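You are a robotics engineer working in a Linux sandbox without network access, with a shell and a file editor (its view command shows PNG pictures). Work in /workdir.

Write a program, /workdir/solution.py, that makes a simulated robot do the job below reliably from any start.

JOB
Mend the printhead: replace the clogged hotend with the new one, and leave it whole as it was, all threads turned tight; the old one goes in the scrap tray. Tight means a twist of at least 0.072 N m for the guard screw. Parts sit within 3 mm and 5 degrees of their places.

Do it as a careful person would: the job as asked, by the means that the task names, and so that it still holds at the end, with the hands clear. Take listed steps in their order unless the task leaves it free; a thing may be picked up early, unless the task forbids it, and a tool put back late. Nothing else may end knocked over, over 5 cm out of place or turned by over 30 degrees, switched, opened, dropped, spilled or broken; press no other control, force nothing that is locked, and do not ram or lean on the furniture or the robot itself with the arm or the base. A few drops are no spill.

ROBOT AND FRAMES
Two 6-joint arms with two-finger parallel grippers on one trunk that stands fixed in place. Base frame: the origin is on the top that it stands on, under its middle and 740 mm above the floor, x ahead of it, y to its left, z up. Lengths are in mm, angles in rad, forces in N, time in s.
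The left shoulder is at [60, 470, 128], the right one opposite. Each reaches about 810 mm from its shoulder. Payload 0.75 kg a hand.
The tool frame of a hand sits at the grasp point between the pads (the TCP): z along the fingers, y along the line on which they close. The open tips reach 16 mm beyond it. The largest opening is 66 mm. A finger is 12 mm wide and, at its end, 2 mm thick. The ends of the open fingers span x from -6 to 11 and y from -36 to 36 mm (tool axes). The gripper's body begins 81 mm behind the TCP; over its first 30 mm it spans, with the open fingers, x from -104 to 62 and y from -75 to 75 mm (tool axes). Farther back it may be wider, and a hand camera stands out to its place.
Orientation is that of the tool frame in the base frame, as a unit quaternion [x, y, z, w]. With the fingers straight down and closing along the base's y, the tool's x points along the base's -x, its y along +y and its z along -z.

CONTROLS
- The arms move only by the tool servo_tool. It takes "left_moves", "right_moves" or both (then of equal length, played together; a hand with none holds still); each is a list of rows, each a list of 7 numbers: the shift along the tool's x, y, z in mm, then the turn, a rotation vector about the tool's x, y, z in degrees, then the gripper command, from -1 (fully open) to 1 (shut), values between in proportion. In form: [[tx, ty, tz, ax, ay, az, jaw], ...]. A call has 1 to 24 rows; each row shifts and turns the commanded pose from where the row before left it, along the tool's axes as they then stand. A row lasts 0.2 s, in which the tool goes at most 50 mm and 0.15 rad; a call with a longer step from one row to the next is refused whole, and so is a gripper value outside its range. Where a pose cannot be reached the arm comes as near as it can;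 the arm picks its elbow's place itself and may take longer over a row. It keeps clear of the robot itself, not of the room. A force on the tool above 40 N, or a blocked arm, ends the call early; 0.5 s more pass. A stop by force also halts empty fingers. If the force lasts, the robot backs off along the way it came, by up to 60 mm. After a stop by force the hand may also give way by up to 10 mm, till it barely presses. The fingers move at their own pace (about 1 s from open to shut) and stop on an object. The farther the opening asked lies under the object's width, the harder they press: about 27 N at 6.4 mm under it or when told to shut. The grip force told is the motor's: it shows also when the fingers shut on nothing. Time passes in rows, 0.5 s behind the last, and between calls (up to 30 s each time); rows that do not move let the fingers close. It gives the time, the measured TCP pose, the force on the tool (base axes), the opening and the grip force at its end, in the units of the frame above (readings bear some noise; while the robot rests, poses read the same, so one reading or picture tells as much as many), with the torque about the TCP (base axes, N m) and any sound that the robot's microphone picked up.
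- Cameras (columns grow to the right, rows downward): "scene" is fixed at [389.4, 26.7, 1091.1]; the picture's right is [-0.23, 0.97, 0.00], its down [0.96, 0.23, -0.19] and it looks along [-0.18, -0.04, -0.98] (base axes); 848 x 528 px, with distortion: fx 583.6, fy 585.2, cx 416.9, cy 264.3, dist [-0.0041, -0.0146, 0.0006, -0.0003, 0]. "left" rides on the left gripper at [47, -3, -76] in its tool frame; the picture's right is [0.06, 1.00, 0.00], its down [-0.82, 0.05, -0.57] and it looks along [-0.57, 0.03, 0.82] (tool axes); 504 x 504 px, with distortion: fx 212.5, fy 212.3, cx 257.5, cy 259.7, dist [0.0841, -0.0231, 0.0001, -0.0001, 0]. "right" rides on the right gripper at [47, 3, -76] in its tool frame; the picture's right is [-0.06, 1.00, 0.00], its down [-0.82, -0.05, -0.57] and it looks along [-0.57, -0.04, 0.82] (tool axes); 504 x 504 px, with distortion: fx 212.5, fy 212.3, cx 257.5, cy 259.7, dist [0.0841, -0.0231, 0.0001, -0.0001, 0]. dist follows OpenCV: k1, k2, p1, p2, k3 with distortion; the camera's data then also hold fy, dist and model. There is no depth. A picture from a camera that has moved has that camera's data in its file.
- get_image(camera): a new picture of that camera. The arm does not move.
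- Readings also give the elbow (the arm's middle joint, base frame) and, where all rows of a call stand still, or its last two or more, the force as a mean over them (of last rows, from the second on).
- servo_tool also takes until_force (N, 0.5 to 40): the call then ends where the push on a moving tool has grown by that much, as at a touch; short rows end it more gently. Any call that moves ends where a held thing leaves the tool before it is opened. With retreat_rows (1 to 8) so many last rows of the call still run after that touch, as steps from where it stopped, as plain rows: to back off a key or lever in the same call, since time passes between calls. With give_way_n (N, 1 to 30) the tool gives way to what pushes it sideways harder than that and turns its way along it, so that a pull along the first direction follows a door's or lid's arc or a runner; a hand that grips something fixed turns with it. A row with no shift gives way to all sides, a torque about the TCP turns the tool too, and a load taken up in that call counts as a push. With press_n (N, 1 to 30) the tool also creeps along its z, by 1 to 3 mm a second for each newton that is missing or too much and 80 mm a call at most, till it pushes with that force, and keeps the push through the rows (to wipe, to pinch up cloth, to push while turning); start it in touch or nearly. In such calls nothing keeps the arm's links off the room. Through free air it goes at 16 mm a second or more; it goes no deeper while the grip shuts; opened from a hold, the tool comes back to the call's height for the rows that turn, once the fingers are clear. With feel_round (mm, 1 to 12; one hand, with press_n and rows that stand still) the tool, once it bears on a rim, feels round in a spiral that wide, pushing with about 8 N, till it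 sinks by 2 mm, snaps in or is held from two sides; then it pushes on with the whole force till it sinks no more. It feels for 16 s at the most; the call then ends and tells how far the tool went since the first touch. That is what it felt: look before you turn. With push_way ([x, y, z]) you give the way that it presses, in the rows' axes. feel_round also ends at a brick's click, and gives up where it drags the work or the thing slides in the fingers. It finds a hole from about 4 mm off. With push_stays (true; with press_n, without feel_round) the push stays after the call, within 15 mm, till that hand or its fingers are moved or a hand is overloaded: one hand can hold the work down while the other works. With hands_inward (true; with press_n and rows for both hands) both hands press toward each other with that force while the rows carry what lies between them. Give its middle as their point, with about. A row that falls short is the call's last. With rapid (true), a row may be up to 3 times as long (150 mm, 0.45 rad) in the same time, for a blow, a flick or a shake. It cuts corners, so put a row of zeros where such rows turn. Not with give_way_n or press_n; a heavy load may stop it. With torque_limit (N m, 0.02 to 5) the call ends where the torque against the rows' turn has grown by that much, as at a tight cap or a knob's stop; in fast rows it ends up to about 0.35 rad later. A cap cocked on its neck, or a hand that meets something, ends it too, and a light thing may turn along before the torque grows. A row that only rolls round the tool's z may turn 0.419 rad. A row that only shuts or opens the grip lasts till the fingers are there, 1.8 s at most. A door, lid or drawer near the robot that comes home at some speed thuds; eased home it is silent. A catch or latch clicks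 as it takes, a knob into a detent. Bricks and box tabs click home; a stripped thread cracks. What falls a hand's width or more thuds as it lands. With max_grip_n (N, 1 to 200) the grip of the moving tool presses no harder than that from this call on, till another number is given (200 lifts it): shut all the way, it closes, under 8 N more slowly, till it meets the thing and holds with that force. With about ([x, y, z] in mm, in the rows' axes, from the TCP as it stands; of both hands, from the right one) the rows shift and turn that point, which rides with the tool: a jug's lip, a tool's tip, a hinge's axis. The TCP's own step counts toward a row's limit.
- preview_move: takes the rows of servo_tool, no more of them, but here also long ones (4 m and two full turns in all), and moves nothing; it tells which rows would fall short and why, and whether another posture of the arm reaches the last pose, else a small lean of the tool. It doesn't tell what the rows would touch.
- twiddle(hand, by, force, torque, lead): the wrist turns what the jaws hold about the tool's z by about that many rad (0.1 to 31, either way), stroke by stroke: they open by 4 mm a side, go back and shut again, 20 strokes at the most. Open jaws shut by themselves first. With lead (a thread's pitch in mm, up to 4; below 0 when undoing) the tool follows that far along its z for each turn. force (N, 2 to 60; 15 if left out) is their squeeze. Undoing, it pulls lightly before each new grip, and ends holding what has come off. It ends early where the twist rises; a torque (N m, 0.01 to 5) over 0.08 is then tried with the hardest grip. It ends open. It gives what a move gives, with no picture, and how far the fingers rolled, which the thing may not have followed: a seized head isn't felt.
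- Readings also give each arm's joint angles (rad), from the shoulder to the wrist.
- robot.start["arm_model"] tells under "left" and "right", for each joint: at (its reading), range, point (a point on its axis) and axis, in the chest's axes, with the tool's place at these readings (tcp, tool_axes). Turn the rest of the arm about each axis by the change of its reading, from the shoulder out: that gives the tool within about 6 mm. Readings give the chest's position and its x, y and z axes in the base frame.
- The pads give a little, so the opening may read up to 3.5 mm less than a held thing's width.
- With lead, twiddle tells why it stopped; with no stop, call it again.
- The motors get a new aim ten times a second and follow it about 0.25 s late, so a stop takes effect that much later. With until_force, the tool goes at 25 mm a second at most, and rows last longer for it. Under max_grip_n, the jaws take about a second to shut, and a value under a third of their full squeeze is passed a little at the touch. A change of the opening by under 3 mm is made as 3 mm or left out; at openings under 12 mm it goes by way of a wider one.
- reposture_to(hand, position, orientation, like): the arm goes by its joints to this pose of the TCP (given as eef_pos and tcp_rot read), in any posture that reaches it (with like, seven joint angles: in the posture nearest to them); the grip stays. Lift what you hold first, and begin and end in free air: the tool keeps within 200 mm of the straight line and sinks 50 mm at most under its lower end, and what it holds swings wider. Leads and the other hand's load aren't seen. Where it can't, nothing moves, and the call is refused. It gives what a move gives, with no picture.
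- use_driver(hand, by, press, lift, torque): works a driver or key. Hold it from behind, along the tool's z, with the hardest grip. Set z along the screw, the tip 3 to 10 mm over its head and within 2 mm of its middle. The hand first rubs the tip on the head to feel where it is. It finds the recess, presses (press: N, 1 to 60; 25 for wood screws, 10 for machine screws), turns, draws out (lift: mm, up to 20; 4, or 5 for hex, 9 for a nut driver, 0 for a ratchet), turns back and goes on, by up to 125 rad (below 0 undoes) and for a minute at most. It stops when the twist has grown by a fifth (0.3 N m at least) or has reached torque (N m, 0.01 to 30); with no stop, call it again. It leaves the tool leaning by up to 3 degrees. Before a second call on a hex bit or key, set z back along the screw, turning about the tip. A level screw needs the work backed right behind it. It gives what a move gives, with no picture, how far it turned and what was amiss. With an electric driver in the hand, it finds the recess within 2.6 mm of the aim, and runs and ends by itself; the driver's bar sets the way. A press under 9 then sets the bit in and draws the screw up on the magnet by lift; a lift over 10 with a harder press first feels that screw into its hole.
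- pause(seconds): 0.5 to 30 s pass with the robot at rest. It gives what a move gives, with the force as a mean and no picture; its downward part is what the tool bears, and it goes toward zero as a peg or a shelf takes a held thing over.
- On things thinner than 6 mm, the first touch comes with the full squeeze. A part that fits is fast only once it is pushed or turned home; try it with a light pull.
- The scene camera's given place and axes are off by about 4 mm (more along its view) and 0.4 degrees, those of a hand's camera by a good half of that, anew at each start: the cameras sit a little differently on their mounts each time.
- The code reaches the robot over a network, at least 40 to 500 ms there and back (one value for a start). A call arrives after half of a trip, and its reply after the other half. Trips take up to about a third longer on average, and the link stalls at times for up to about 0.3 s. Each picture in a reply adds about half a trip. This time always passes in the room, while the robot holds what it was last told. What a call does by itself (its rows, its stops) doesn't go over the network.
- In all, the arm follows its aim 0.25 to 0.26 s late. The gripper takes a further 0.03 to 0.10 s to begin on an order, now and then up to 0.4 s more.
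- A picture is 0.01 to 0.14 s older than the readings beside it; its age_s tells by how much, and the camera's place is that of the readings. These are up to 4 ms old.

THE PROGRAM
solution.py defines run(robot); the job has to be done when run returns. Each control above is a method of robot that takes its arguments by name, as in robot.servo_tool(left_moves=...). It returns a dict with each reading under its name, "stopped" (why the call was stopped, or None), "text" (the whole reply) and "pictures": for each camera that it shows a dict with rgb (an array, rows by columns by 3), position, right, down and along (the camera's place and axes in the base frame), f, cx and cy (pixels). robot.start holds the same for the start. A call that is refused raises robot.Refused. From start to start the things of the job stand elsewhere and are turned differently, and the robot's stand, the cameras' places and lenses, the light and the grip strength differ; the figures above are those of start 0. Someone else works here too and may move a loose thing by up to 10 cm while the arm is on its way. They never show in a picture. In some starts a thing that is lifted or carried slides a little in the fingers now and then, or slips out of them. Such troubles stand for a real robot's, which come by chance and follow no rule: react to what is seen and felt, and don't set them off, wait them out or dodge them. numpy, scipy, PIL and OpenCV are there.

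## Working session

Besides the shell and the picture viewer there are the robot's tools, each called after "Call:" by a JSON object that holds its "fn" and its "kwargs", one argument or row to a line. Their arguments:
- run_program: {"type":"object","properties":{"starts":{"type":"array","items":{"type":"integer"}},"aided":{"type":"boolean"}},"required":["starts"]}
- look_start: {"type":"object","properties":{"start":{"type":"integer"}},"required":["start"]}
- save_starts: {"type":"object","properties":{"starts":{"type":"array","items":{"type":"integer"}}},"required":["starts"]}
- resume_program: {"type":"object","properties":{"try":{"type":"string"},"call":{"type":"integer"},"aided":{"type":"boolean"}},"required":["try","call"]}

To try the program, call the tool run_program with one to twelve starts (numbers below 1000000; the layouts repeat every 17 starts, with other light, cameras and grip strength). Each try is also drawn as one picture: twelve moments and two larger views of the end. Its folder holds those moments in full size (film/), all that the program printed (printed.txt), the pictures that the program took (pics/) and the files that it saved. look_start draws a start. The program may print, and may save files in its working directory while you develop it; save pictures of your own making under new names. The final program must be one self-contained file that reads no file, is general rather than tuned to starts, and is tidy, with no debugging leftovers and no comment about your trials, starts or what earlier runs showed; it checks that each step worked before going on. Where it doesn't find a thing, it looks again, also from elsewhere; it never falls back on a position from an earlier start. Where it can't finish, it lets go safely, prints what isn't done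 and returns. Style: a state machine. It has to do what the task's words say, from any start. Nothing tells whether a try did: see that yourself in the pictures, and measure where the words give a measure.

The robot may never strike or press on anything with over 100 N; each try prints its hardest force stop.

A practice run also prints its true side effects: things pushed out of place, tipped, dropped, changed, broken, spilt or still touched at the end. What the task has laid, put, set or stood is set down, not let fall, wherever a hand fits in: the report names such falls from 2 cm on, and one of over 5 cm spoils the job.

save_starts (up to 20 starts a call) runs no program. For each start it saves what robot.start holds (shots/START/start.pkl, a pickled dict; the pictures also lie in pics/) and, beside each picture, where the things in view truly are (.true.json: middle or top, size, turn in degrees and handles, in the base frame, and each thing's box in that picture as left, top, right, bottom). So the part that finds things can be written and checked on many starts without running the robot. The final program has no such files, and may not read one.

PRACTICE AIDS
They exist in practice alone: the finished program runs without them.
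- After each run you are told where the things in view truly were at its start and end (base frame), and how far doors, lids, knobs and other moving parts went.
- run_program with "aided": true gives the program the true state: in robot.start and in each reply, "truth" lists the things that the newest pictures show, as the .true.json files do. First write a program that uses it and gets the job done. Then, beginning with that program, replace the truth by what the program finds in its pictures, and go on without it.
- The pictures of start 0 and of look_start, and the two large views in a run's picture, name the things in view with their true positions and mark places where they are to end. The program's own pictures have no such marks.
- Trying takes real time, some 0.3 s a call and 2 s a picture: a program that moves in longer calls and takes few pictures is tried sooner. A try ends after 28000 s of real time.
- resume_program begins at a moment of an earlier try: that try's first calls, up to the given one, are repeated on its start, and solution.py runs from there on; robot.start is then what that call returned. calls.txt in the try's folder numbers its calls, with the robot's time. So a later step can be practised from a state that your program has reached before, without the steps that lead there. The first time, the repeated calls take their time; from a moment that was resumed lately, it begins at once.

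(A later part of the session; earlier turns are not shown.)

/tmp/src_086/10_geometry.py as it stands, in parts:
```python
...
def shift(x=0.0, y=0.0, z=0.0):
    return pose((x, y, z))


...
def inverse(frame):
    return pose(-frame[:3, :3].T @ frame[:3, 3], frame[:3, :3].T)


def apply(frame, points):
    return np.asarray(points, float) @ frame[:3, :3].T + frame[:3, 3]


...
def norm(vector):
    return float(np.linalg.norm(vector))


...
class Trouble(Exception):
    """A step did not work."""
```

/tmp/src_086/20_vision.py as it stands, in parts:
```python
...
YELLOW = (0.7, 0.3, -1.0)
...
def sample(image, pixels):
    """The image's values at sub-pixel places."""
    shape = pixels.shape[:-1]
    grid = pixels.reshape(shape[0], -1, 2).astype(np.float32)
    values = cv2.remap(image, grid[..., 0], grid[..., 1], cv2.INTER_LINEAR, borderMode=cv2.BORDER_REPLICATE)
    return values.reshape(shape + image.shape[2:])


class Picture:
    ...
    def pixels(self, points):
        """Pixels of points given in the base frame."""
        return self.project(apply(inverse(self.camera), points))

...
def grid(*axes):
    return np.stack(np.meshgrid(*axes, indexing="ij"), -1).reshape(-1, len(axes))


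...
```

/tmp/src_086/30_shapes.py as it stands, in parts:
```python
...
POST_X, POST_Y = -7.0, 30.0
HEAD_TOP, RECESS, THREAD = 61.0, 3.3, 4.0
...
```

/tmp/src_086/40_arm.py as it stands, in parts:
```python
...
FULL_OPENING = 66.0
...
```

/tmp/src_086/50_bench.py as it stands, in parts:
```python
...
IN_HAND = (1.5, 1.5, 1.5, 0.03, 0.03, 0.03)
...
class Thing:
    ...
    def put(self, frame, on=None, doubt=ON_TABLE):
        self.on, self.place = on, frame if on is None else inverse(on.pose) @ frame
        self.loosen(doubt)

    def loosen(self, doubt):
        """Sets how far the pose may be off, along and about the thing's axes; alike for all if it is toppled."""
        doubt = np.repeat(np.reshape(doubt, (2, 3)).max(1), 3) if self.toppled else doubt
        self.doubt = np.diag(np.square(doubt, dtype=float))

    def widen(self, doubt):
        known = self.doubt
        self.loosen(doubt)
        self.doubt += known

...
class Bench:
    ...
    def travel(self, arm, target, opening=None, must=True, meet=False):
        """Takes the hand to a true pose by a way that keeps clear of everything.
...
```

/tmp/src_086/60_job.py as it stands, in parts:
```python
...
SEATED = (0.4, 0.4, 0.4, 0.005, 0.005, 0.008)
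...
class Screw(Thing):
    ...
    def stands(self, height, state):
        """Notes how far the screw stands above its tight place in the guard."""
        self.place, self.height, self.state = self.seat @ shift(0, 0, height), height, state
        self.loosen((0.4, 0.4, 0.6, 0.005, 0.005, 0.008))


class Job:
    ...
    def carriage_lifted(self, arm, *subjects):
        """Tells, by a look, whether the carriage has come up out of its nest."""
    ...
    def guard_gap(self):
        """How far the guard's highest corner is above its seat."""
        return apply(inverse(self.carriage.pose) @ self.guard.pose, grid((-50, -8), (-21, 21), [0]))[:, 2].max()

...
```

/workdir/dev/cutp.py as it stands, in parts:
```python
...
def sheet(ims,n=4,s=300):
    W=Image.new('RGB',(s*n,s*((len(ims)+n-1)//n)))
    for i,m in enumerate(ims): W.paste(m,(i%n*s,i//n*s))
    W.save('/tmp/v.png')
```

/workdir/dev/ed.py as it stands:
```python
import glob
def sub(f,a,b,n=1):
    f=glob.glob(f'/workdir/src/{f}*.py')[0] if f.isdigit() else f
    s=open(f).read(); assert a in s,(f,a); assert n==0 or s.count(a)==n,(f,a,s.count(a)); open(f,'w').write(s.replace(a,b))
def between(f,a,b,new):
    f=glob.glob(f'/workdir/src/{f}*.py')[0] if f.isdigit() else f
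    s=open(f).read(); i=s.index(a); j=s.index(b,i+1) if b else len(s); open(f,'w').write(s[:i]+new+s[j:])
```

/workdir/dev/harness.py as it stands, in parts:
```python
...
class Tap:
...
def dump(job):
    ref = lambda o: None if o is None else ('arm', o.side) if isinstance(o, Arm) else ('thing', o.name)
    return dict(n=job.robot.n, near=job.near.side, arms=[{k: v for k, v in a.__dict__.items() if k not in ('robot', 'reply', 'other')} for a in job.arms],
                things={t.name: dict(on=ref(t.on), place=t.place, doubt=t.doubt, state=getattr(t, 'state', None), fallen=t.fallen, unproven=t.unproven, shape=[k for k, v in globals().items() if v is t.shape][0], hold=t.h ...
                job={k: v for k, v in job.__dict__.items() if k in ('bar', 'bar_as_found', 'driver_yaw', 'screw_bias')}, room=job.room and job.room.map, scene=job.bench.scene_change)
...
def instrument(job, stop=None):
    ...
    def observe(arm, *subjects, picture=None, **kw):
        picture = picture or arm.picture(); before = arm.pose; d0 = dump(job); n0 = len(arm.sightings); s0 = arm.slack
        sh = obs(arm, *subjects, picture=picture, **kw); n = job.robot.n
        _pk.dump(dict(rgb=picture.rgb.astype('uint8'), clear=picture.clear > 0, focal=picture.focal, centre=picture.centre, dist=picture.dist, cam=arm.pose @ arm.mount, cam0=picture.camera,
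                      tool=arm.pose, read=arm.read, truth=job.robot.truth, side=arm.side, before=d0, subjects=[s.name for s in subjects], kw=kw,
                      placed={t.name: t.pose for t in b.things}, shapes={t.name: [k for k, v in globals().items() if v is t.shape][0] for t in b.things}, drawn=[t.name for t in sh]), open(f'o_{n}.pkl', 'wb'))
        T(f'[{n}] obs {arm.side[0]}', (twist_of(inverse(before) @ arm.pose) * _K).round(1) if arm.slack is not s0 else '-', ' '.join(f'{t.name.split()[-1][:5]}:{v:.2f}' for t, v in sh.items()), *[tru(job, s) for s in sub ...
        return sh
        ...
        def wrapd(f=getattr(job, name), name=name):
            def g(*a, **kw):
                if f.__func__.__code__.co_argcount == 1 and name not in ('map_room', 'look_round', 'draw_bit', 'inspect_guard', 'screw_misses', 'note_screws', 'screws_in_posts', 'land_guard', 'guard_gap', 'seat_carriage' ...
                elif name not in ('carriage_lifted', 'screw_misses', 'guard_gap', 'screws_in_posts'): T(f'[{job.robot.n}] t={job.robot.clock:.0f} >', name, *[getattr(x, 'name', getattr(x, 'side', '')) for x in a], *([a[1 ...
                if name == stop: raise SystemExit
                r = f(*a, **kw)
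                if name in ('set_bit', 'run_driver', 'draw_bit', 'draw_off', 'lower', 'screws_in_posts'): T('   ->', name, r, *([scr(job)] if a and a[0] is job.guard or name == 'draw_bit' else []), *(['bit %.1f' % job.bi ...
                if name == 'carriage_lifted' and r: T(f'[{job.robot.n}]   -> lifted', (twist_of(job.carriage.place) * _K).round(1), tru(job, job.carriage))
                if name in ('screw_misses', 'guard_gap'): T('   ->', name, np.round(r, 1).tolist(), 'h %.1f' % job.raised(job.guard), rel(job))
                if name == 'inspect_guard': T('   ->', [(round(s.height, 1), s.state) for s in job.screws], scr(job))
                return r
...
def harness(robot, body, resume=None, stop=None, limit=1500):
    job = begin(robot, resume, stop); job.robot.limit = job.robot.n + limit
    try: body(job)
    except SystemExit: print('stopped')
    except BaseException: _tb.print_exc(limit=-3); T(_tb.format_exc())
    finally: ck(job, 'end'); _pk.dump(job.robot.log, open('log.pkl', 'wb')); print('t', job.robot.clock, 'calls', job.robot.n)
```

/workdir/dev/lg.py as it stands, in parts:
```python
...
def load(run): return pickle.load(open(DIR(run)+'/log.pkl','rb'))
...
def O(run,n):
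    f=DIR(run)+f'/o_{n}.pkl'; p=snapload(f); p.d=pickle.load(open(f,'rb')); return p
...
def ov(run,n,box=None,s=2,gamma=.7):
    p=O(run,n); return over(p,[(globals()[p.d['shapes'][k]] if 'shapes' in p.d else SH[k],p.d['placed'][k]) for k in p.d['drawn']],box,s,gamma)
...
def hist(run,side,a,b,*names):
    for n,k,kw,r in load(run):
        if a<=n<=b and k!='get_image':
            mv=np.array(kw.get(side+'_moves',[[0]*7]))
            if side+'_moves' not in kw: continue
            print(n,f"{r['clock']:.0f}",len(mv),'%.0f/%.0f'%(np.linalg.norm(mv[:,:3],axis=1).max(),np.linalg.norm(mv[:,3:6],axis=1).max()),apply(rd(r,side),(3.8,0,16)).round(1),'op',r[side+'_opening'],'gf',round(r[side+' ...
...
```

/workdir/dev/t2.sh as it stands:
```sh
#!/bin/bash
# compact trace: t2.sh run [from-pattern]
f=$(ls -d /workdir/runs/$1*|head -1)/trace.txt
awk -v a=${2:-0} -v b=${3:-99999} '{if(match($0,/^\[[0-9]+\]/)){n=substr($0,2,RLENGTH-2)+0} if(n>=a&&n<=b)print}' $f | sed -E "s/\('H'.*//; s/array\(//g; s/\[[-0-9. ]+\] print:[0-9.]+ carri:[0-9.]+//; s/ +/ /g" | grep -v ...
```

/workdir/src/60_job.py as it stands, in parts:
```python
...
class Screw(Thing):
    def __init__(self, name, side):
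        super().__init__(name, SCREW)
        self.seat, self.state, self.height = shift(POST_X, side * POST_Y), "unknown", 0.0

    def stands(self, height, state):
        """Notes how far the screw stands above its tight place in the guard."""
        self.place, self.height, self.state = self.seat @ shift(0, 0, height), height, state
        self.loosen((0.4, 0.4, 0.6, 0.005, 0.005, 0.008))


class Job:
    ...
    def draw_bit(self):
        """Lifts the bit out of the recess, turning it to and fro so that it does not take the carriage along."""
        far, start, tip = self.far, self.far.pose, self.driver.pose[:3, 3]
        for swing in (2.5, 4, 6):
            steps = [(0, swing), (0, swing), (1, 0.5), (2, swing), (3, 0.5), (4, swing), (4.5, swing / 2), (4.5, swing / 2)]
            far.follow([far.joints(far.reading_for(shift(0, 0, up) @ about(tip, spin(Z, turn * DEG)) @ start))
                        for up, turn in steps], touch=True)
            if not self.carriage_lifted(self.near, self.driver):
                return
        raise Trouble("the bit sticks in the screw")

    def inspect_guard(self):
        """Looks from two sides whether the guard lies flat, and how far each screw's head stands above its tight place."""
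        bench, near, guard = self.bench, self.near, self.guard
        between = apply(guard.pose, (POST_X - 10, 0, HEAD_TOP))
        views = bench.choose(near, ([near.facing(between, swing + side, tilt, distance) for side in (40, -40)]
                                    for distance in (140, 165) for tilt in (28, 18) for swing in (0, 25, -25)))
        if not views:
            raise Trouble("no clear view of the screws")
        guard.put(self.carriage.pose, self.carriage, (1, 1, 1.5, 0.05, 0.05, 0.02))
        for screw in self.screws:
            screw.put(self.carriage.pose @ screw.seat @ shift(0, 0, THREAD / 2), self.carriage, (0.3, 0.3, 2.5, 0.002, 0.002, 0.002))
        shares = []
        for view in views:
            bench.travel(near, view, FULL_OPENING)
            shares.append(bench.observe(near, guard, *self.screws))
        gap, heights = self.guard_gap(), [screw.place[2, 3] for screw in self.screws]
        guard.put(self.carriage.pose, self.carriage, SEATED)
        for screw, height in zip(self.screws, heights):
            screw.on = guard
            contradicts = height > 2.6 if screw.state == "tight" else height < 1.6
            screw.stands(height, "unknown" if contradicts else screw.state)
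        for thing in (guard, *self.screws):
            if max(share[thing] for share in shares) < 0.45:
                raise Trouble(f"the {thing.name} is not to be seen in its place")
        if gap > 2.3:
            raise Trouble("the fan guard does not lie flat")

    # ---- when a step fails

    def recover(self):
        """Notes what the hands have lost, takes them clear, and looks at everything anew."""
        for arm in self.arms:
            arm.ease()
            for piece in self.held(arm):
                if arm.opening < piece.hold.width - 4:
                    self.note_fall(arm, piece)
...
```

View /tmp/v.png

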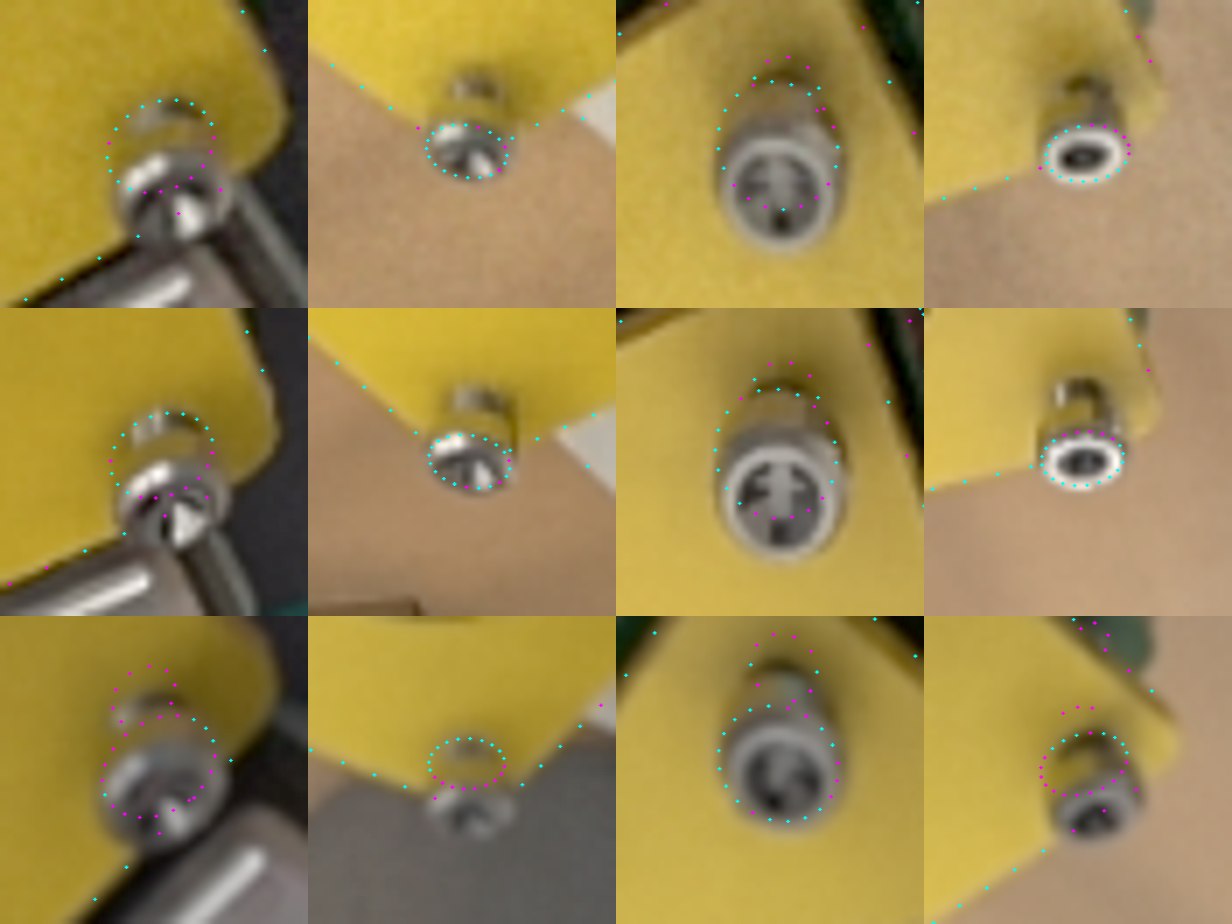

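```bash
cd /workdir && diff <(grep -A52 "def observe" /tmp/src_080/50_bench.py) <(grep -A52 "def observe" src/50_bench.py); cat > dev/insp.py <<'EOF'
import sys,re; sys.path.insert(0,'/workdir/dev')
from lg import *
def cases(pattern=('079','080','086')):
    for pat in pattern:
      for d in sorted(glob.glob(f'/workdir/runs/{pat}*')):
        L=open(d+'/trace.txt').read().split('\n')
        for i,l in enumerate(L):
            if '> inspect_guard' in l and '] t=' in l:
                ns=[int(re.match(r'\[(\d+)\]',x)[1]) for x in L[i+1:i+3] if ' obs ' in x and 'screw' in x]
                if len(ns)<2: continue
                run=d.split('/')[-1]; ps=[O(run,n) for n in ns]
                car=ps[-1].d['placed']['carriage']
                tr=[t['centre'] for p in ps for t in p.truth if t['name']=='guard screw']
                for nm,side in (('left guard screw',1),('right guard screw',-1)):
                    seat=apply(car,(POST_X,side*POST_Y,56))
                    if not tr: continue
                    t=min(tr,key=lambda c:norm(np.array(c)[:2]-seat[:2]))
                    if norm(np.array(t)[:2]-seat[:2])>20: continue
                    yield run,ns,ps,[p.d['placed']['carriage']@shift(POST_X,side*POST_Y) for p in ps],t[2]-54,(inverse(car)@ps[-1].d['placed'][nm])[2,3]
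if __name__=='__main__':
    C=list(cases()); pickle.dump(C,open('/tmp/insp.pkl','wb')); print(len(C))
    for T in (0,4): print(T,np.sort([c[5] for c in C if abs(c[4]-T)<1.5]).round(1))
EOF
python3 dev/insp.py
```

```text
138
0 [-1.1 -0.9 -0.8 -0.8 -0.7 -0.7 -0.7 -0.7 -0.6 -0.6 -0.6 -0.6 -0.5 -0.5 -0.5 -0.4 -0.4 -0.4 -0.4 -0.3 -0.3 -0.3 -0.2 -0.2 -0.2 -0.1 -0.1 -0.   0.   0.   0.1  0.1  0.1  0.2  0.2  0.4]
4 [-1.6 -1.4 -1.3 -1.1 -0.4 -0.4 -0.3 -0.2  0.   0.3  2.   2.3  2.7  2.7  3.   3.4  3.5  3.5  3.6  3.6  3.7  3.7  3.7  3.7  3.7  3.8  3.8  3.8  3.9  3.9  3.9  3.9  3.9  3.9  3.9  3.9  3.9  4.   4.
  4.   4.   4.   4.   4.   4.   4.1  4.1  4.1  4.1  4.1  4.1  4.1  4.2  4.2  4.2  4.2  4.2  4.2  4.2  4.3  4.3  4.3  4.3  4.4  4.4  4.4  4.4  4.4  4.4  4.4  4.4  4.4  4.5  4.5  4.5  4.5  4.5  4.6
  4.6  4.6  4.6  4.6  4.7  4.7  4.7  4.8  4.8  4.9  4.9  4.9  4.9  4.9  4.9  4.9  5.   5.   5.   5.   5.   5.1  5.1  5.1]
```

```bash
cd /workdir && cat > /tmp/v.py <<'EOF'
import sys; sys.path.insert(0,'/workdir/dev')
from lg import *
C=pickle.load(open('/tmp/insp.pkl','rb'))
g=grid(np.arange(-4,4.1,.8),np.arange(-4,4.1,.8)); 
def yel(p,F,pts): return sample(p.log,p.pixels(apply(F,pts)))@YELLOW
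for R in (3.4,3.9):
  disc=g[np.linalg.norm(g,axis=1)<R]
  out={0:[],4:[]}
  for run,ns,ps,Fs,t,est in C:
    row=[]
    for h in (0,4):
        fr=[]
        for p,F in zip(ps,Fs):
            ref=np.median(yel(p,F,grid((-16,-13,-10),(-2,2),[57])))
            y=yel(p,F,np.c_[disc,np.full(len(disc),HEAD_TOP-0.8+h)])
            fr.append(np.clip(y/ref,0,1).mean())
        row.append(np.mean(fr))
    out[0 if t<2 else 4].append(row)
  for k,v in out.items():
    v=np.array(v); print(R,k,'low',np.percentile(v[:,0],[0,5,50,95,100]).round(2),'high',np.percentile(v[:,1],[0,5,50,95,100]).round(2),'diff',np.percentile(v[:,0]-v[:,1],[0,5,50,95,100]).round(2))
EOF
python3 /tmp/v.py
```

```text
3.4 0 low [0.05 0.08 0.13 0.18 0.21] high [0.24 0.26 0.36 0.44 0.49] diff [-0.34 -0.29 -0.22 -0.19 -0.17]
3.4 4 low [0.15 0.2  0.37 0.51 0.75] high [0.03 0.06 0.09 0.14 0.57] diff [0.09 0.1  0.2  0.41 0.46]
3.9 0 low [0.07 0.09 0.14 0.19 0.22] high [0.26 0.28 0.37 0.45 0.5 ] diff [-0.33 -0.28 -0.21 -0.19 -0.17]
3.9 4 low [0.16 0.21 0.37 0.51 0.75] high [0.04 0.07 0.1  0.15 0.58] diff [0.09 0.11 0.2  0.4  0.44]
```

```bash
cd /workdir && python3 - <<'EOF'
import sys; sys.path.insert(0,'/workdir/dev')
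from ed import *
between('60','''        guard.put(self.carriage.pose, self.carriage, (1, 1, 1.5, 0.05, 0.05, 0.02))
''','''    # ---- when a step fails''','''        guard.put(self.carriage.pose, self.carriage, (1, 1, 1.5, 0.05, 0.05, 0.02))
        shares, yellow = [], []
        for view in views:
            bench.travel(near, view, FULL_OPENING)
            picture = near.picture()
            shares.append(bench.observe(near, guard, picture=picture)[guard])
            picture.camera = near.pose @ near.mount
            yellow.append([screw.yellowness(picture, self.carriage.pose) for screw in self.screws])
        gap = self.guard_gap()
        guard.put(self.carriage.pose, self.carriage, SEATED)
        if max(shares) < 0.45 or gap > 2.3:
            raise Trouble("the fan guard does not lie flat in its place")
        for screw, (down, up) in zip(self.screws, np.mean(yellow, 0)):
            contradicts = down - up > -0.06 if screw.state == "tight" else down - up < 0
            screw.stands(THREAD * (down - up > -0.03), "unknown" if contradicts else screw.state)
            if min(down, up) > 0.4:
                raise Trouble(f"the {screw.name} is not to be seen in its place")

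''')
sub('60','''how far each screw's head stands above its tight place."""''','''whether each screw's head is down or up."""''')
sub('60','''        self.seat, self.state, self.height = shift(POST_X, side * POST_Y), "unknown", 0.0
''','''        self.seat, self.state = shift(POST_X, side * POST_Y), "unknown"
''')
sub('60','''        self.place, self.height, self.state = self.seat @ shift(0, 0, height), height, state
        self.loosen((0.4, 0.4, 0.6, 0.005, 0.005, 0.008))
''','''        self.place, self.state = self.seat @ shift(0, 0, height), state
        self.loosen((0.4, 0.4, 0.6, 0.005, 0.005, 0.008))

    def yellowness(self, picture, carriage):
        """How much of the guard's yellow shows where the steel head is when it is down, and when it is up."""
        def tint(points):
            return sample(picture.log, picture.pixels(apply(carriage @ self.seat, points))) @ YELLOW

        disc = grid(np.arange(-4, 4.1, 0.8), np.arange(-4, 4.1, 0.8), [0])
        disc = disc[np.linalg.norm(disc, axis=1) < 3.9]
        guard = np.median(tint(grid((-16, -13, -10), (-2, 2), [57])))
        return [np.clip(tint(disc + (HEAD_TOP - 0.8 + height) * Z) / guard, 0, 1).mean() for height in (0, THREAD)]
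''')
sub('/workdir/dev/harness.py',"[(round(s.height, 1), s.state) for s in job.screws]","[(round(s.place[2, 3], 1), s.state) for s in job.screws]")
EOF
grep -n "\.height" src/*.py dev/dry*.py; cat > /tmp/v.py <<'EOF'
import sys; sys.path.insert(0,'/workdir/dev')
from lg import *
C=pickle.load(open('/tmp/insp.pkl','rb'))
s=Screw('a',0)
for run,ns,ps,Fs,t,est in C:
    d,u=np.mean([s.yellowness(p,F@shift(7)) for p,F in zip(ps,Fs)],0)
    if min(d,u)>0.2 or abs(d-u)<.11: print(run,ns,t,round(d,2),round(u,2))
EOF
python3 /tmp/v.py; dev/t2.sh 086_start37 335 375 200 | head -20
```

```text
079_start17 [541, 544] 4.0 0.23 0.14
079_start17 [695, 698] 0.0 0.22 0.45
079_start23 [592, 595] 4.0 0.21 0.1
080_start21 [337, 340] 4.0 0.68 0.56
080_start21 [337, 340] 4.0 0.75 0.58
086_start34 [158, 161] 4.0 0.22 0.13
086_start35 [669, 672] 4.0 0.23 0.13
086_start35 [824, 827] 0.0 0.22 0.42
086_start36 [267, 270] 4.0 0.22 0.11
086_start38 [162, 165] 4.0 0.17 0.07
086_start38 [520, 523] 4.0 0.16 0.07
[336] obs l hoten:0.00 clamp:0.00 duct:0.00 fan:0.81 guard:0.80 drive:0.82 est[ 73.6 -84.9 69.1] true[ 66. -84. 69.] y91.3/None t2.8/[0.01, -0.05, 1.0] 
[339] obs r hoten:0.00 clamp:0.77 duct:0.65 fan:0.00 guard:0.76 screw:0.65 drive:0.92 est[ 74.2 -85.2 70. ] true[ 66. -84. 69.] y90.9/None t2.7/[0.01, -0.05, 1.0] 
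[343] obs r hoten:0.42 clamp:0.12 duct:0.62 fan:0.00 guard:0.65 screw:0.45 drive:0.80 est[ 74.6 -86.2 70. ] true[ 67. -85. 69.] y91.2/None t2.6/[0.01, -0.05, 1.0] 
[343] t=490 > set_bit right guard screw 
[348] obs r hoten:0.42 clamp:0.12 duct:0.66 fan:0.00 guard:0.70 drive:0.60 est[ 76.3 -91.1 70.1] true[ 69. -91. 64.] y91.7/None t0.2/[0.0, 0.0, 1.0] 
[352] obs r hoten:0.53 clamp:0.12 duct:0.66 fan:0.00 guard:0.44 drive:0.71 est[ 75.9 -91.7 69.4] true[ 69. -90. 63.] y92.0/None t0.4/[0.0, 0.0, 1.0] 
 -> set_bit False bit 10.7
[353] t=502 > draw_bit
[356] obs r hoten:0.28 clamp:0.38 duct:0.62 fan:0.00 guard:0.71 drive:0.36 est[ 75. -97.8 74.2] true[ 68. -90. 69.] y93.6/None t1.4/[0.01, -0.02, 1.0] 
[356] -> lifted [ 0.5 0. 3.5 -0.7 -0.6 -0. ] est[ 69. -122. 33.5] true[ 62. -120. 30.] y89.6/90.0 t0.9/0
[359] obs r hoten:0.28 clamp:0.25 duct:0.53 fan:0.00 guard:0.72 drive:0.41 est[ 75.5 -98.7 75.6] true[ 68. -91. 70.] y94.0/None t1.8/[0.01, -0.02, 1.0] 
[359] -> lifted [ 0.4 0.3 3.6 -0.5 -0.5 -0.2] est[ 69. -122.1 33.6] true[ 62. -120. 30.] y89.4/90.0 t0.7/0
[362] obs r hoten:0.28 clamp:0.38 duct:0.56 fan:0.00 guard:0.74 drive:0.38 est[ 75.1 -96.2 70.7] true[ 67. -88. 65.] y95.1/None t1.1/[0.0, -0.03, 1.0] 
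[362] -> lifted [ 0.4 0.4 3.4 -0.3 -0.3 -0.2] est[ 69. -122.1 33.4] true[ 62. -120. 30.] y89.5/90.0 t0.5/0
[362] ## Trouble: the bit sticks in the screw
=== recover call 362 t=512
[366] t=517 > look_round
[373] spot new hotend ([184., -13.]), -138, [0., 0., 1.])) est[208.1 8.6 11. ] true[200. 10. 11.] y132.3/134.0 t0.0/0
=== unscrew call 373 t=526
[373] t=526 > work_screws 
```

```bash
cd /workdir && cat > /tmp/v.py <<'EOF'
import sys; sys.path.insert(0,'/workdir/dev')
from lg import *
ims=[]
for n in (343,348,356,359):
    p=O('086_start37',n); c=p.pixels(apply(p.d['placed']['carriage'],[(0,0,50)]))[0].astype(int); r=105
    ims.append(ov('086_start37',n,(c[0]-r,c[1]-r+30,c[0]+r,c[1]+r+30),3,0.7))
sheet(ims,2,'/tmp/v.png')
hist('086_start37','left',343,356,'printhead carr')
EOF
python3 /tmp/v.py | cut -c1-120; grep "^\[3[3-5][0-9]\] obs" runs/086_start37/trace.txt | cut -c1-100
```

```text
344 492 4 30/5 [ 65.8 -97.5 206. ] op 41.8 gf 26 [ 0  2 -1]   (62, -120, 30, 90, 0)
345 493 4 40/3 [ 69.9 -97.9 207.6] op 41.8 gf 27 [-1 -2  4]   (62, -120, 30, 90, 0)
346 494 4 40/3 [ 69.1 -96.8 206.7] op 41.8 gf 27 [ 0 -2  5]   (62, -120, 30, 90, 0)
349 497 4 41/3 [ 67.6 -96.9 207.6] op 41.8 gf 27 [-1  1  2]   (62, -120, 30, 90, 0)
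350 499 4 39/3 [ 68.9 -96.6 206.6] op 41.8 gf 27 [-1 -4  6]   (62, -120, 30, 90, 0)
353 502 3 3/0 [ 69.4 -99.6 205.6] op 41.8 gf 27 [ 0 -6 12]   (62, -120, 30, 90, 0)
354 504 8 28/4 [  68.3 -100.   210.9] op 41.8 gf 27 [-1 10 -9]   (62, -120, 30, 90, 0)
[333] obs r [-0.5  0.4 -1.3  0.1  0.1 -0.1] print:0.84 carri:0.44 hoten:0.00 clamp:0.90 duct:0.65 fa
[336] obs l [-0.2  0.2 -0.2  0.  -0.   0. ] print:0.96 carri:0.89 hoten:0.00 clamp:0.00 duct:0.00 fa
[339] obs r [ 0.1  0.   1.5  0.  -0.  -0.1] print:0.88 carri:0.66 hoten:0.00 clamp:0.77 duct:0.65 fa
[343] obs r [-0.2 -0.3 -1.1 -0.   0.2  0.2] print:0.82 carri:0.91 hoten:0.42 clamp:0.12 duct:0.62 fa
[348] obs r [ 0.2  0.2 -2.  -0.  -0.  -0. ] print:0.87 carri:0.67 hoten:0.42 clamp:0.12 duct:0.66 fa
[352] obs r [ 0.7 -0.  -3.  -0.1 -0.1  0. ] print:0.81 carri:0.10 hoten:0.53 clamp:0.12 duct:0.66 fa
[356] obs r [-0.4  0.3 -0.2  0.2  0.1 -0.1] print:0.79 carri:0.81 hoten:0.28 clamp:0.38 duct:0.62 fa
[359] obs r [-0.3 -0.  -0.1  0.   0.1  0. ] print:0.81 carri:0.90 hoten:0.28 clamp:0.25 duct:0.53 fa
```

View /tmp/v.png

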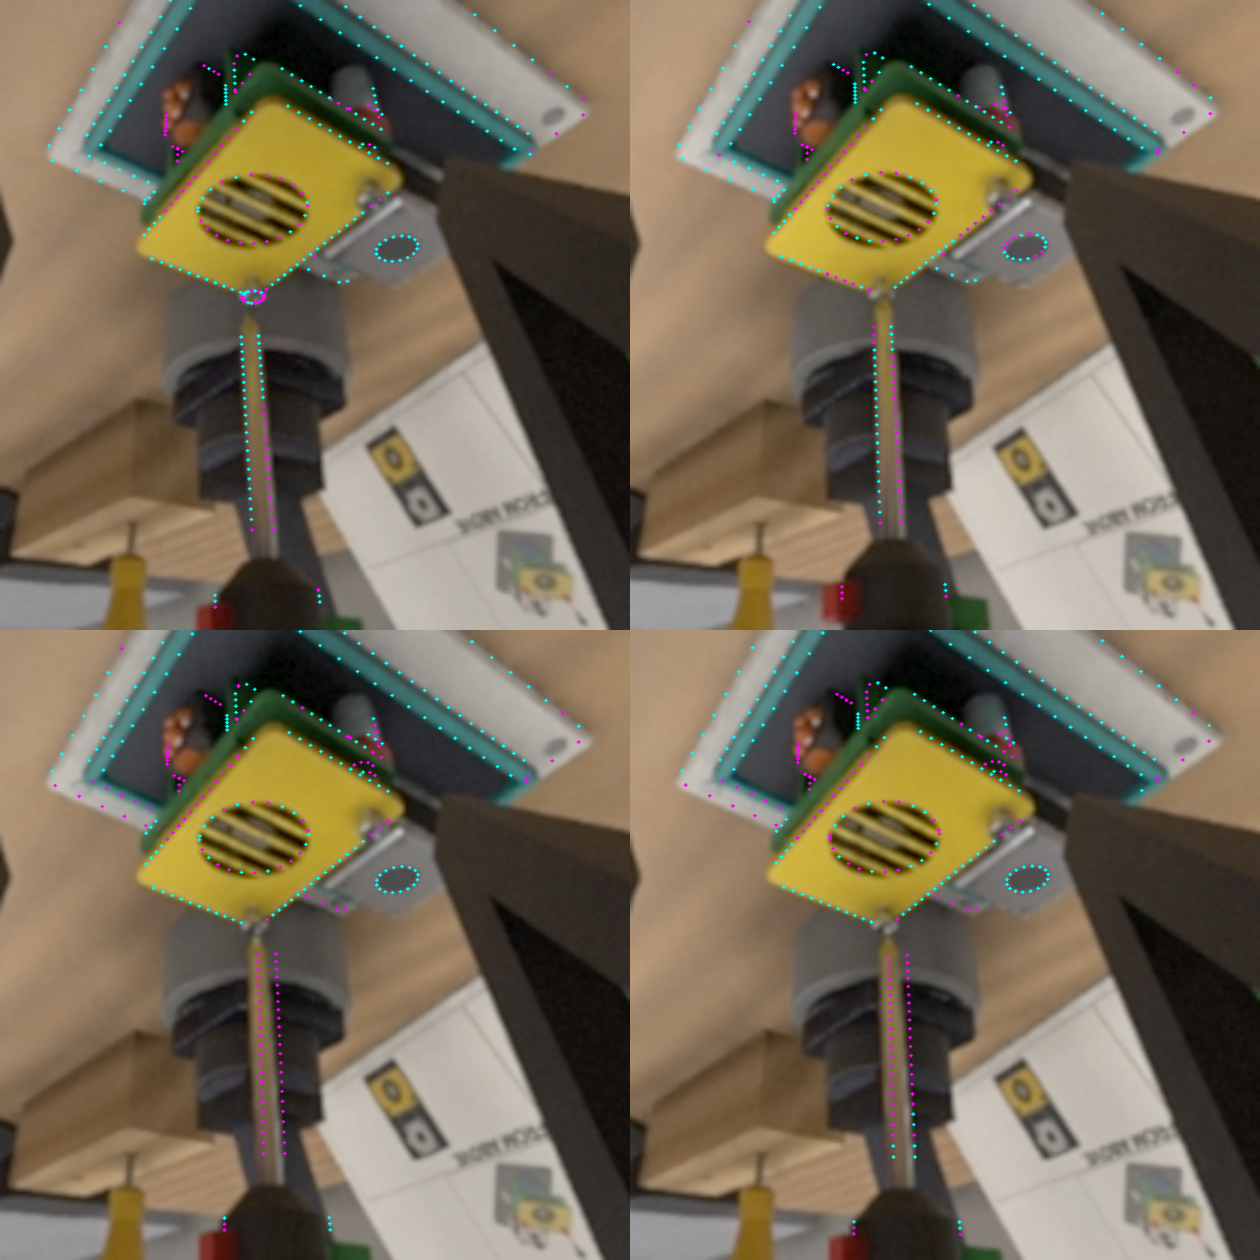

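```bash
cd /workdir && python3 - <<'EOF'
import sys; sys.path.insert(0,'/workdir/dev')
from ed import *
sub('60','''            if not self.carriage_lifted(self.near, self.driver):
''','''            self.driver.widen(IN_HAND)
            if not self.carriage_lifted(self.near, self.driver):
''')
EOF
grep "##\|===" runs/086_start34/trace.txt | cut -c1-110 | sed -n 8,40p; dev/t2.sh 086_start34 225 300 170 | grep -v "spot ele\|spot new\|spot clog" | head -40
```

```text
=== duct_off call 197 t=271
[224] ## Trouble: the fan duct is not where it was
=== recover call 224 t=306
=== duct_off call 235 t=317
=== clamp_off call 235 t=317
=== old_out call 265 t=359
[287] ## Trouble: stopped in row 6 (right hand): the held thing left the tool; the commanded pose is now the m
=== recover call 287 t=384
=== old_out call 298 t=396
=== scrap call 320 t=426
[345] ## Trouble: stopped in row 1 (left hand): the held thing left the tool; the commanded pose is now the me
=== recover call 345 t=460
=== scrap call 356 t=471
=== new_in call 390 t=527
[470] ## Trouble: the new hotend does not sit right
=== recover call 470 t=618
=== new_in call 481 t=630
[524] ## Trouble: the new hotend does not sit right
=== recover call 524 t=678
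=== new_in call 535 t=690
[633] ## Trouble: the new hotend does not find its seat
=== recover call 633 t=788
=== new_in call 644 t=800
[755] ## Trouble: the new hotend does not find its seat
=== recover call 755 t=913
=== new_in call 766 t=925
[866] ## Trouble: the new hotend does not find its seat
=== recover call 866 t=1023
=== new_in call 877 t=1035
[979] ## Trouble: the new hotend does not find its seat
=== recover call 979 t=1138
=== new_in call 990 t=1150
[1097] ## Trouble: the new hotend does not find its seat
[228] t=311 > look_round
[235] spot fan guard ([ 154., -303.]), 180, [-0., 0., 1.])) est[ 179.7 -302.9 3.3] true[ 179. -302. 3.] y89.7/90.0 t0.1/0
[235] spot fan duct ([ -37., -308.]), -122, [0., 0., 1.])) est[ -22.9 -285.9 19. ] true[ -23. -284. 19.] y148.0/148.0 t0.0/0
=== duct_off call 235 t=317
[235] t=317 > park fan duct right
=== clamp_off call 235 t=317
[235] t=317 > take right neck clamp 0
[238] obs r hoten:0.85 clamp:0.94
[241] obs r hoten:0.76 clamp:0.88 est[ 119.8 -170. 34.8] true[ 119. -169. 35.] y90.5/91.0 t0.1/0 
[244] t=332 > draw_off neck clamp
[251] obs r hoten:0.92 clamp:0.87 est[ 120. -169.1 62.5] true[ 119. -168. 62.] y90.6/91.0 t0.2/0 
[254] obs r hoten:0.85 clamp:0.93 est[ 119.8 -169.7 71.2] true[ 119. -169. 71.] y90.6/91.0 t0.2/0 
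 -> draw_off True
[254] t=345 > park neck clamp right
[254] t=345 > free_spot right neck clamp 
[254] t=345 > lay right neck clamp 
[257] obs r - clamp:0.98 est[ 257.7 -256.8 48.8] true[ 257. -257. 49.] y135.1/135.0 t0.6/1 
[260] t=354 > let_go right neck clamp 
[265] obs r hoten:0.13 clamp:1.00 est[ 258.2 -257.5 5.6] true[ 257. -256. 5.] y134.8/135.0 t0.0/0 
=== old_out call 265 t=359
[272] t=366 > take right clogged hotend 1
[275] obs r hoten:0.33
[278] obs r hoten:0.41 est[ 145.1 -170.7 22.9] true[ 144. -170. 23.] y89.5/90.0 t0.1/0 
[280] t=377 > draw_off clogged hotend
[285] obs r hoten:0.58 est[ 146.7 -171.2 33.2] true[ 144. -170. 35.] y87.6/90.0 t1.6/0 
[286] !! None stopped in row 6 (right hand): the held thing left the tool; the commanded pose is now the measured one
[287] ## Trouble: stopped in row 6 (right hand): the held thing left the tool; the commanded pose is now the measured one
=== recover call 287 t=384
[289] t=386 > note_fall right clogged hotend
[291] t=388 > look_round
[298] spot fan guard ([ 154., -303.]), 180, [-0., 0., 1.])) est[ 179.7 -302.9 3.3] true[ 179. -302. 3.] y89.7/90.0 t0.1/0
[298] spot fan duct ([ -37., -308.]), -122, [0., 0., 1.])) est[ -22.8 -285.8 19. ] true[ -23. -284. 19.] y147.9/148.0 t0.0/0
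[298] spot neck clamp ([ 253., -262.]), -135, [ 0., -0., 1.])) est[ 258.2 -257.5 5.6] true[ 257. -256. 5.] y134.8/135.0 t0.0/0
=== old_out call 298 t=396
```

```bash
cd /workdir && dev/t2.sh 086_start34 390 620 170 | grep -v "spot ele\|spot new\|spot clog\|spot fan\|spot neck" | sed -E 's/obs (r|l) //; s/ +$//' | head -75; cat dev/hs.py | head -30
```

```text
[390] t=527 > install new hotend
[390] t=527 > fetch right new hotend
[393] hoten:0.76 est[114.8 -13.4 10.2] true[114. -13. 11.] y166.3/167.0 t0.0/0
[400] t=538 > take right new hotend 2
[403] - hoten:0.58 est[111.9 -12.3 10.3] true[114. -13. 11.] y158.6/167.0 t0.0/0
[406] - hoten:0.51 est[112. -11.9 10.6] true[114. -13. 11.] y157.2/167.0 t0.1/0
[409] - hoten:0.52 est[112.1 -11.7 10.6] true[114. -13. 11.] y157.3/167.0 t0.1/0
[416] - hoten:0.44 est[112.2 -12.9 39.9] true[112. -14. 40.] y157.4/157.0 t0.8/1
[416] - hoten:0.38 est[112.2 -12.9 39.9] true[112. -14. 40.] y157.4/157.0 t0.8/1
[416] t=556 > free_spot right new hotend
[416] t=556 > lay right new hotend
[419] - hoten:0.33 est[102.8 46.1 56.8] true[100. 46. 57.] y67.3/66.0 t0.3/0
[419] - hoten:0.39 est[102.8 46.1 56.8] true[100. 46. 57.] y67.3/66.0 t0.3/0
[422] t=567 > let_go right new hotend
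[427] - hoten:0.74 est[100.2 45.5 11. ] true[100. 47. 11.] y69.4/66.0 t0.2/0
[427] t=572 > take right new hotend 0
[431] - hoten:0.79 est[101.2 46.6 10.7] true[100. 47. 11.] y66.5/66.0 t0.5/0
[434] - hoten:0.77 est[101.3 46.3 10.7] true[100. 47. 11.] y66.5/66.0 t0.4/0
[441] - hoten:0.90 est[101.2 44.6 37.3] true[100. 45. 39.] y65.8/66.0 t2.7/1
[444] hoten:0.91 est[ 148. -168.9 87.7] true[ 147. -169. 89.] y89.8/90.0 t2.2/2
[444] t=595 > land new hotend
[447] hoten:0.98 est[ 147.6 -170.3 40.7] true[ 146. -170. 41.] y90.2/90.0 t3.8/4
[449] t=601 > lower new hotend
[453] hoten:0.96 est[ 145.8 -170.3 28.2] true[ 144. -170. 28.] y90.2/90.0 t2.2/4
 -> lower 6.23127279187149
[456] hoten:0.96 est[ 146.1 -171.2 31.7] true[ 145. -171. 31.] y89.9/90.0 t1.1/3
[457] t=608 > lower new hotend
[460] hoten:0.86 est[ 144.7 -170.2 25. ] true[ 143. -170. 25.] y89.8/90.0 t0.3/2
[463] hoten:0.86 est[ 144.7 -170.1 23.8] true[ 143. -170. 24.] y90.0/90.0 t1.9/2
 -> lower 1.790919234360075
[463] t=612 > let_go right new hotend carriage
[466] t=616 > check_seated new hotend
[468] hoten:0.96 est[ 144.4 -170.2 23.2] true[ 143. -170. 24.] y90.0/90.0 t4.0/2
[470] hoten:0.81 est[ 144.5 -170.1 23.3] true[ 143. -170. 24.] y90.0/90.0 t3.8/2
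[470] ## Trouble: the new hotend does not sit right
=== recover call 470 t=618
[474] t=623 > look_round
=== new_in call 481 t=630
[481] t=630 > install new hotend
[481] t=630 > take right new hotend 0
[484] hoten:0.88
[487] hoten:0.83 est[ 144.7 -170.2 23.5] true[ 143. -170. 24.] y90.0/90.0 t3.4/2
[490] t=647 > draw_off new hotend
[495] hoten:1.00 est[ 145.1 -169.9 35.8] true[ 144. -170. 36.] y89.8/90.0 t3.0/2
[498] hoten:0.89 est[ 145.3 -169.9 74.5] true[ 144. -170. 76.] y89.6/90.0 t2.5/2
 -> draw_off True
[498] t=655 > fetch right new hotend
[501] hoten:0.83 est[ 146.9 -169.7 83.2] true[ 146. -170. 85.] y90.4/91.0 t0.6/4
[501] t=657 > land new hotend
[504] hoten:0.93 est[ 147.7 -171.6 38.6] true[ 146. -171. 38.] y90.1/90.0 t2.9/5
[508] t=666 > lower new hotend
[511] hoten:0.89 est[ 145.2 -171.2 25.3] true[ 144. -171. 25.] y89.4/90.0 t1.2/2
[514] hoten:0.90 est[ 145.1 -170.7 23.6] true[ 144. -170. 24.] y89.2/89.0 t1.1/2
[517] hoten:0.87 est[ 144.8 -170.4 23.1] true[ 143. -170. 23.] y89.1/89.0 t0.9/1
 -> lower -0.2731226464103713
[517] t=672 > let_go right new hotend carriage
[520] t=676 > check_seated new hotend
[522] hoten:0.85 est[ 144.9 -170.5 22.3] true[ 143. -170. 23.] y89.4/89.0 t2.8/0
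[524] hoten:0.82 est[ 144.7 -170.6 21.8] true[ 143. -170. 23.] y89.5/89.0 t3.1/0
[524] ## Trouble: the new hotend does not sit right
=== recover call 524 t=678
[528] t=683 > look_round
=== new_in call 535 t=690
[535] t=690 > install new hotend
[535] t=690 > take right new hotend 0
[538] hoten:0.79
[541] hoten:0.80 est[ 144.8 -170.6 21.5] true[ 143. -170. 23.] y89.5/89.0 t2.6/0
[543] t=706 > draw_off new hotend
[548] hoten:0.90 est[ 144.7 -169.4 37.1] true[ 144. -169. 37.] y89.8/90.0 t1.4/0
[551] hoten:0.74 est[ 144.4 -170.1 77. ] true[ 143. -170. 76.] y89.8/90.0 t1.6/0
 -> draw_off True
[551] t=714 > fetch right new hotend
[554] hoten:0.83 est[ 147.1 -170.3 81.4] true[ 146. -170. 83.] y89.5/90.0 t4.0/1
[554] t=716 > land new hotend
[557] hoten:0.92 est[ 147.7 -171.1 38.8] true[ 146. -171. 38.] y90.4/90.0 t3.7/5
import sys,re,os; sys.path.insert(0,'/workdir/dev')
from lg import *
for run in sorted(glob.glob('/workdir/runs/'+sys.argv[1]+'*')):
    name=os.path.basename(run)
    if not os.path.exists(run+'/log.pkl'): continue
    L=open(run+'/trace.txt').read().split('\n'); log={n:r for n,k,kw,r in load(name)}
    on=False
    for l in L:
        if '> lower new' in l: on=True; print('--')
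        elif on and ' obs ' in l:
            n=int(l[1:l.index(']')]); p=O(name,n); P=p.d['placed']; C=inverse(P['carriage']); rel=C@P['new hotend']; t=C@p.d['tool']
            tr={x['name']:x for x in p.d['truth'] or []}; h,c=tr.get('new hotend'),tr.get('printhead carriage')
            print(name[4:],n,'neck',(apply(rel,(-7,0,23))-(-7,0,23)).round(1),(twist_of(rel)[3:]/DEG).round(1),'tip',apply(t,(3.8,0,16)).round(1),'up36',apply(t,(3.8,0,-20)).round(1)[:2],np.round(log[n-1].get(p.d['side']+'_contact_force',0)), h and c and (np.array(h['centre'])-c['centre']+(31.5,0,7),h['yaw']-c['yaw'],h['tilt']))
        elif '-> lower' in l: on=False
```

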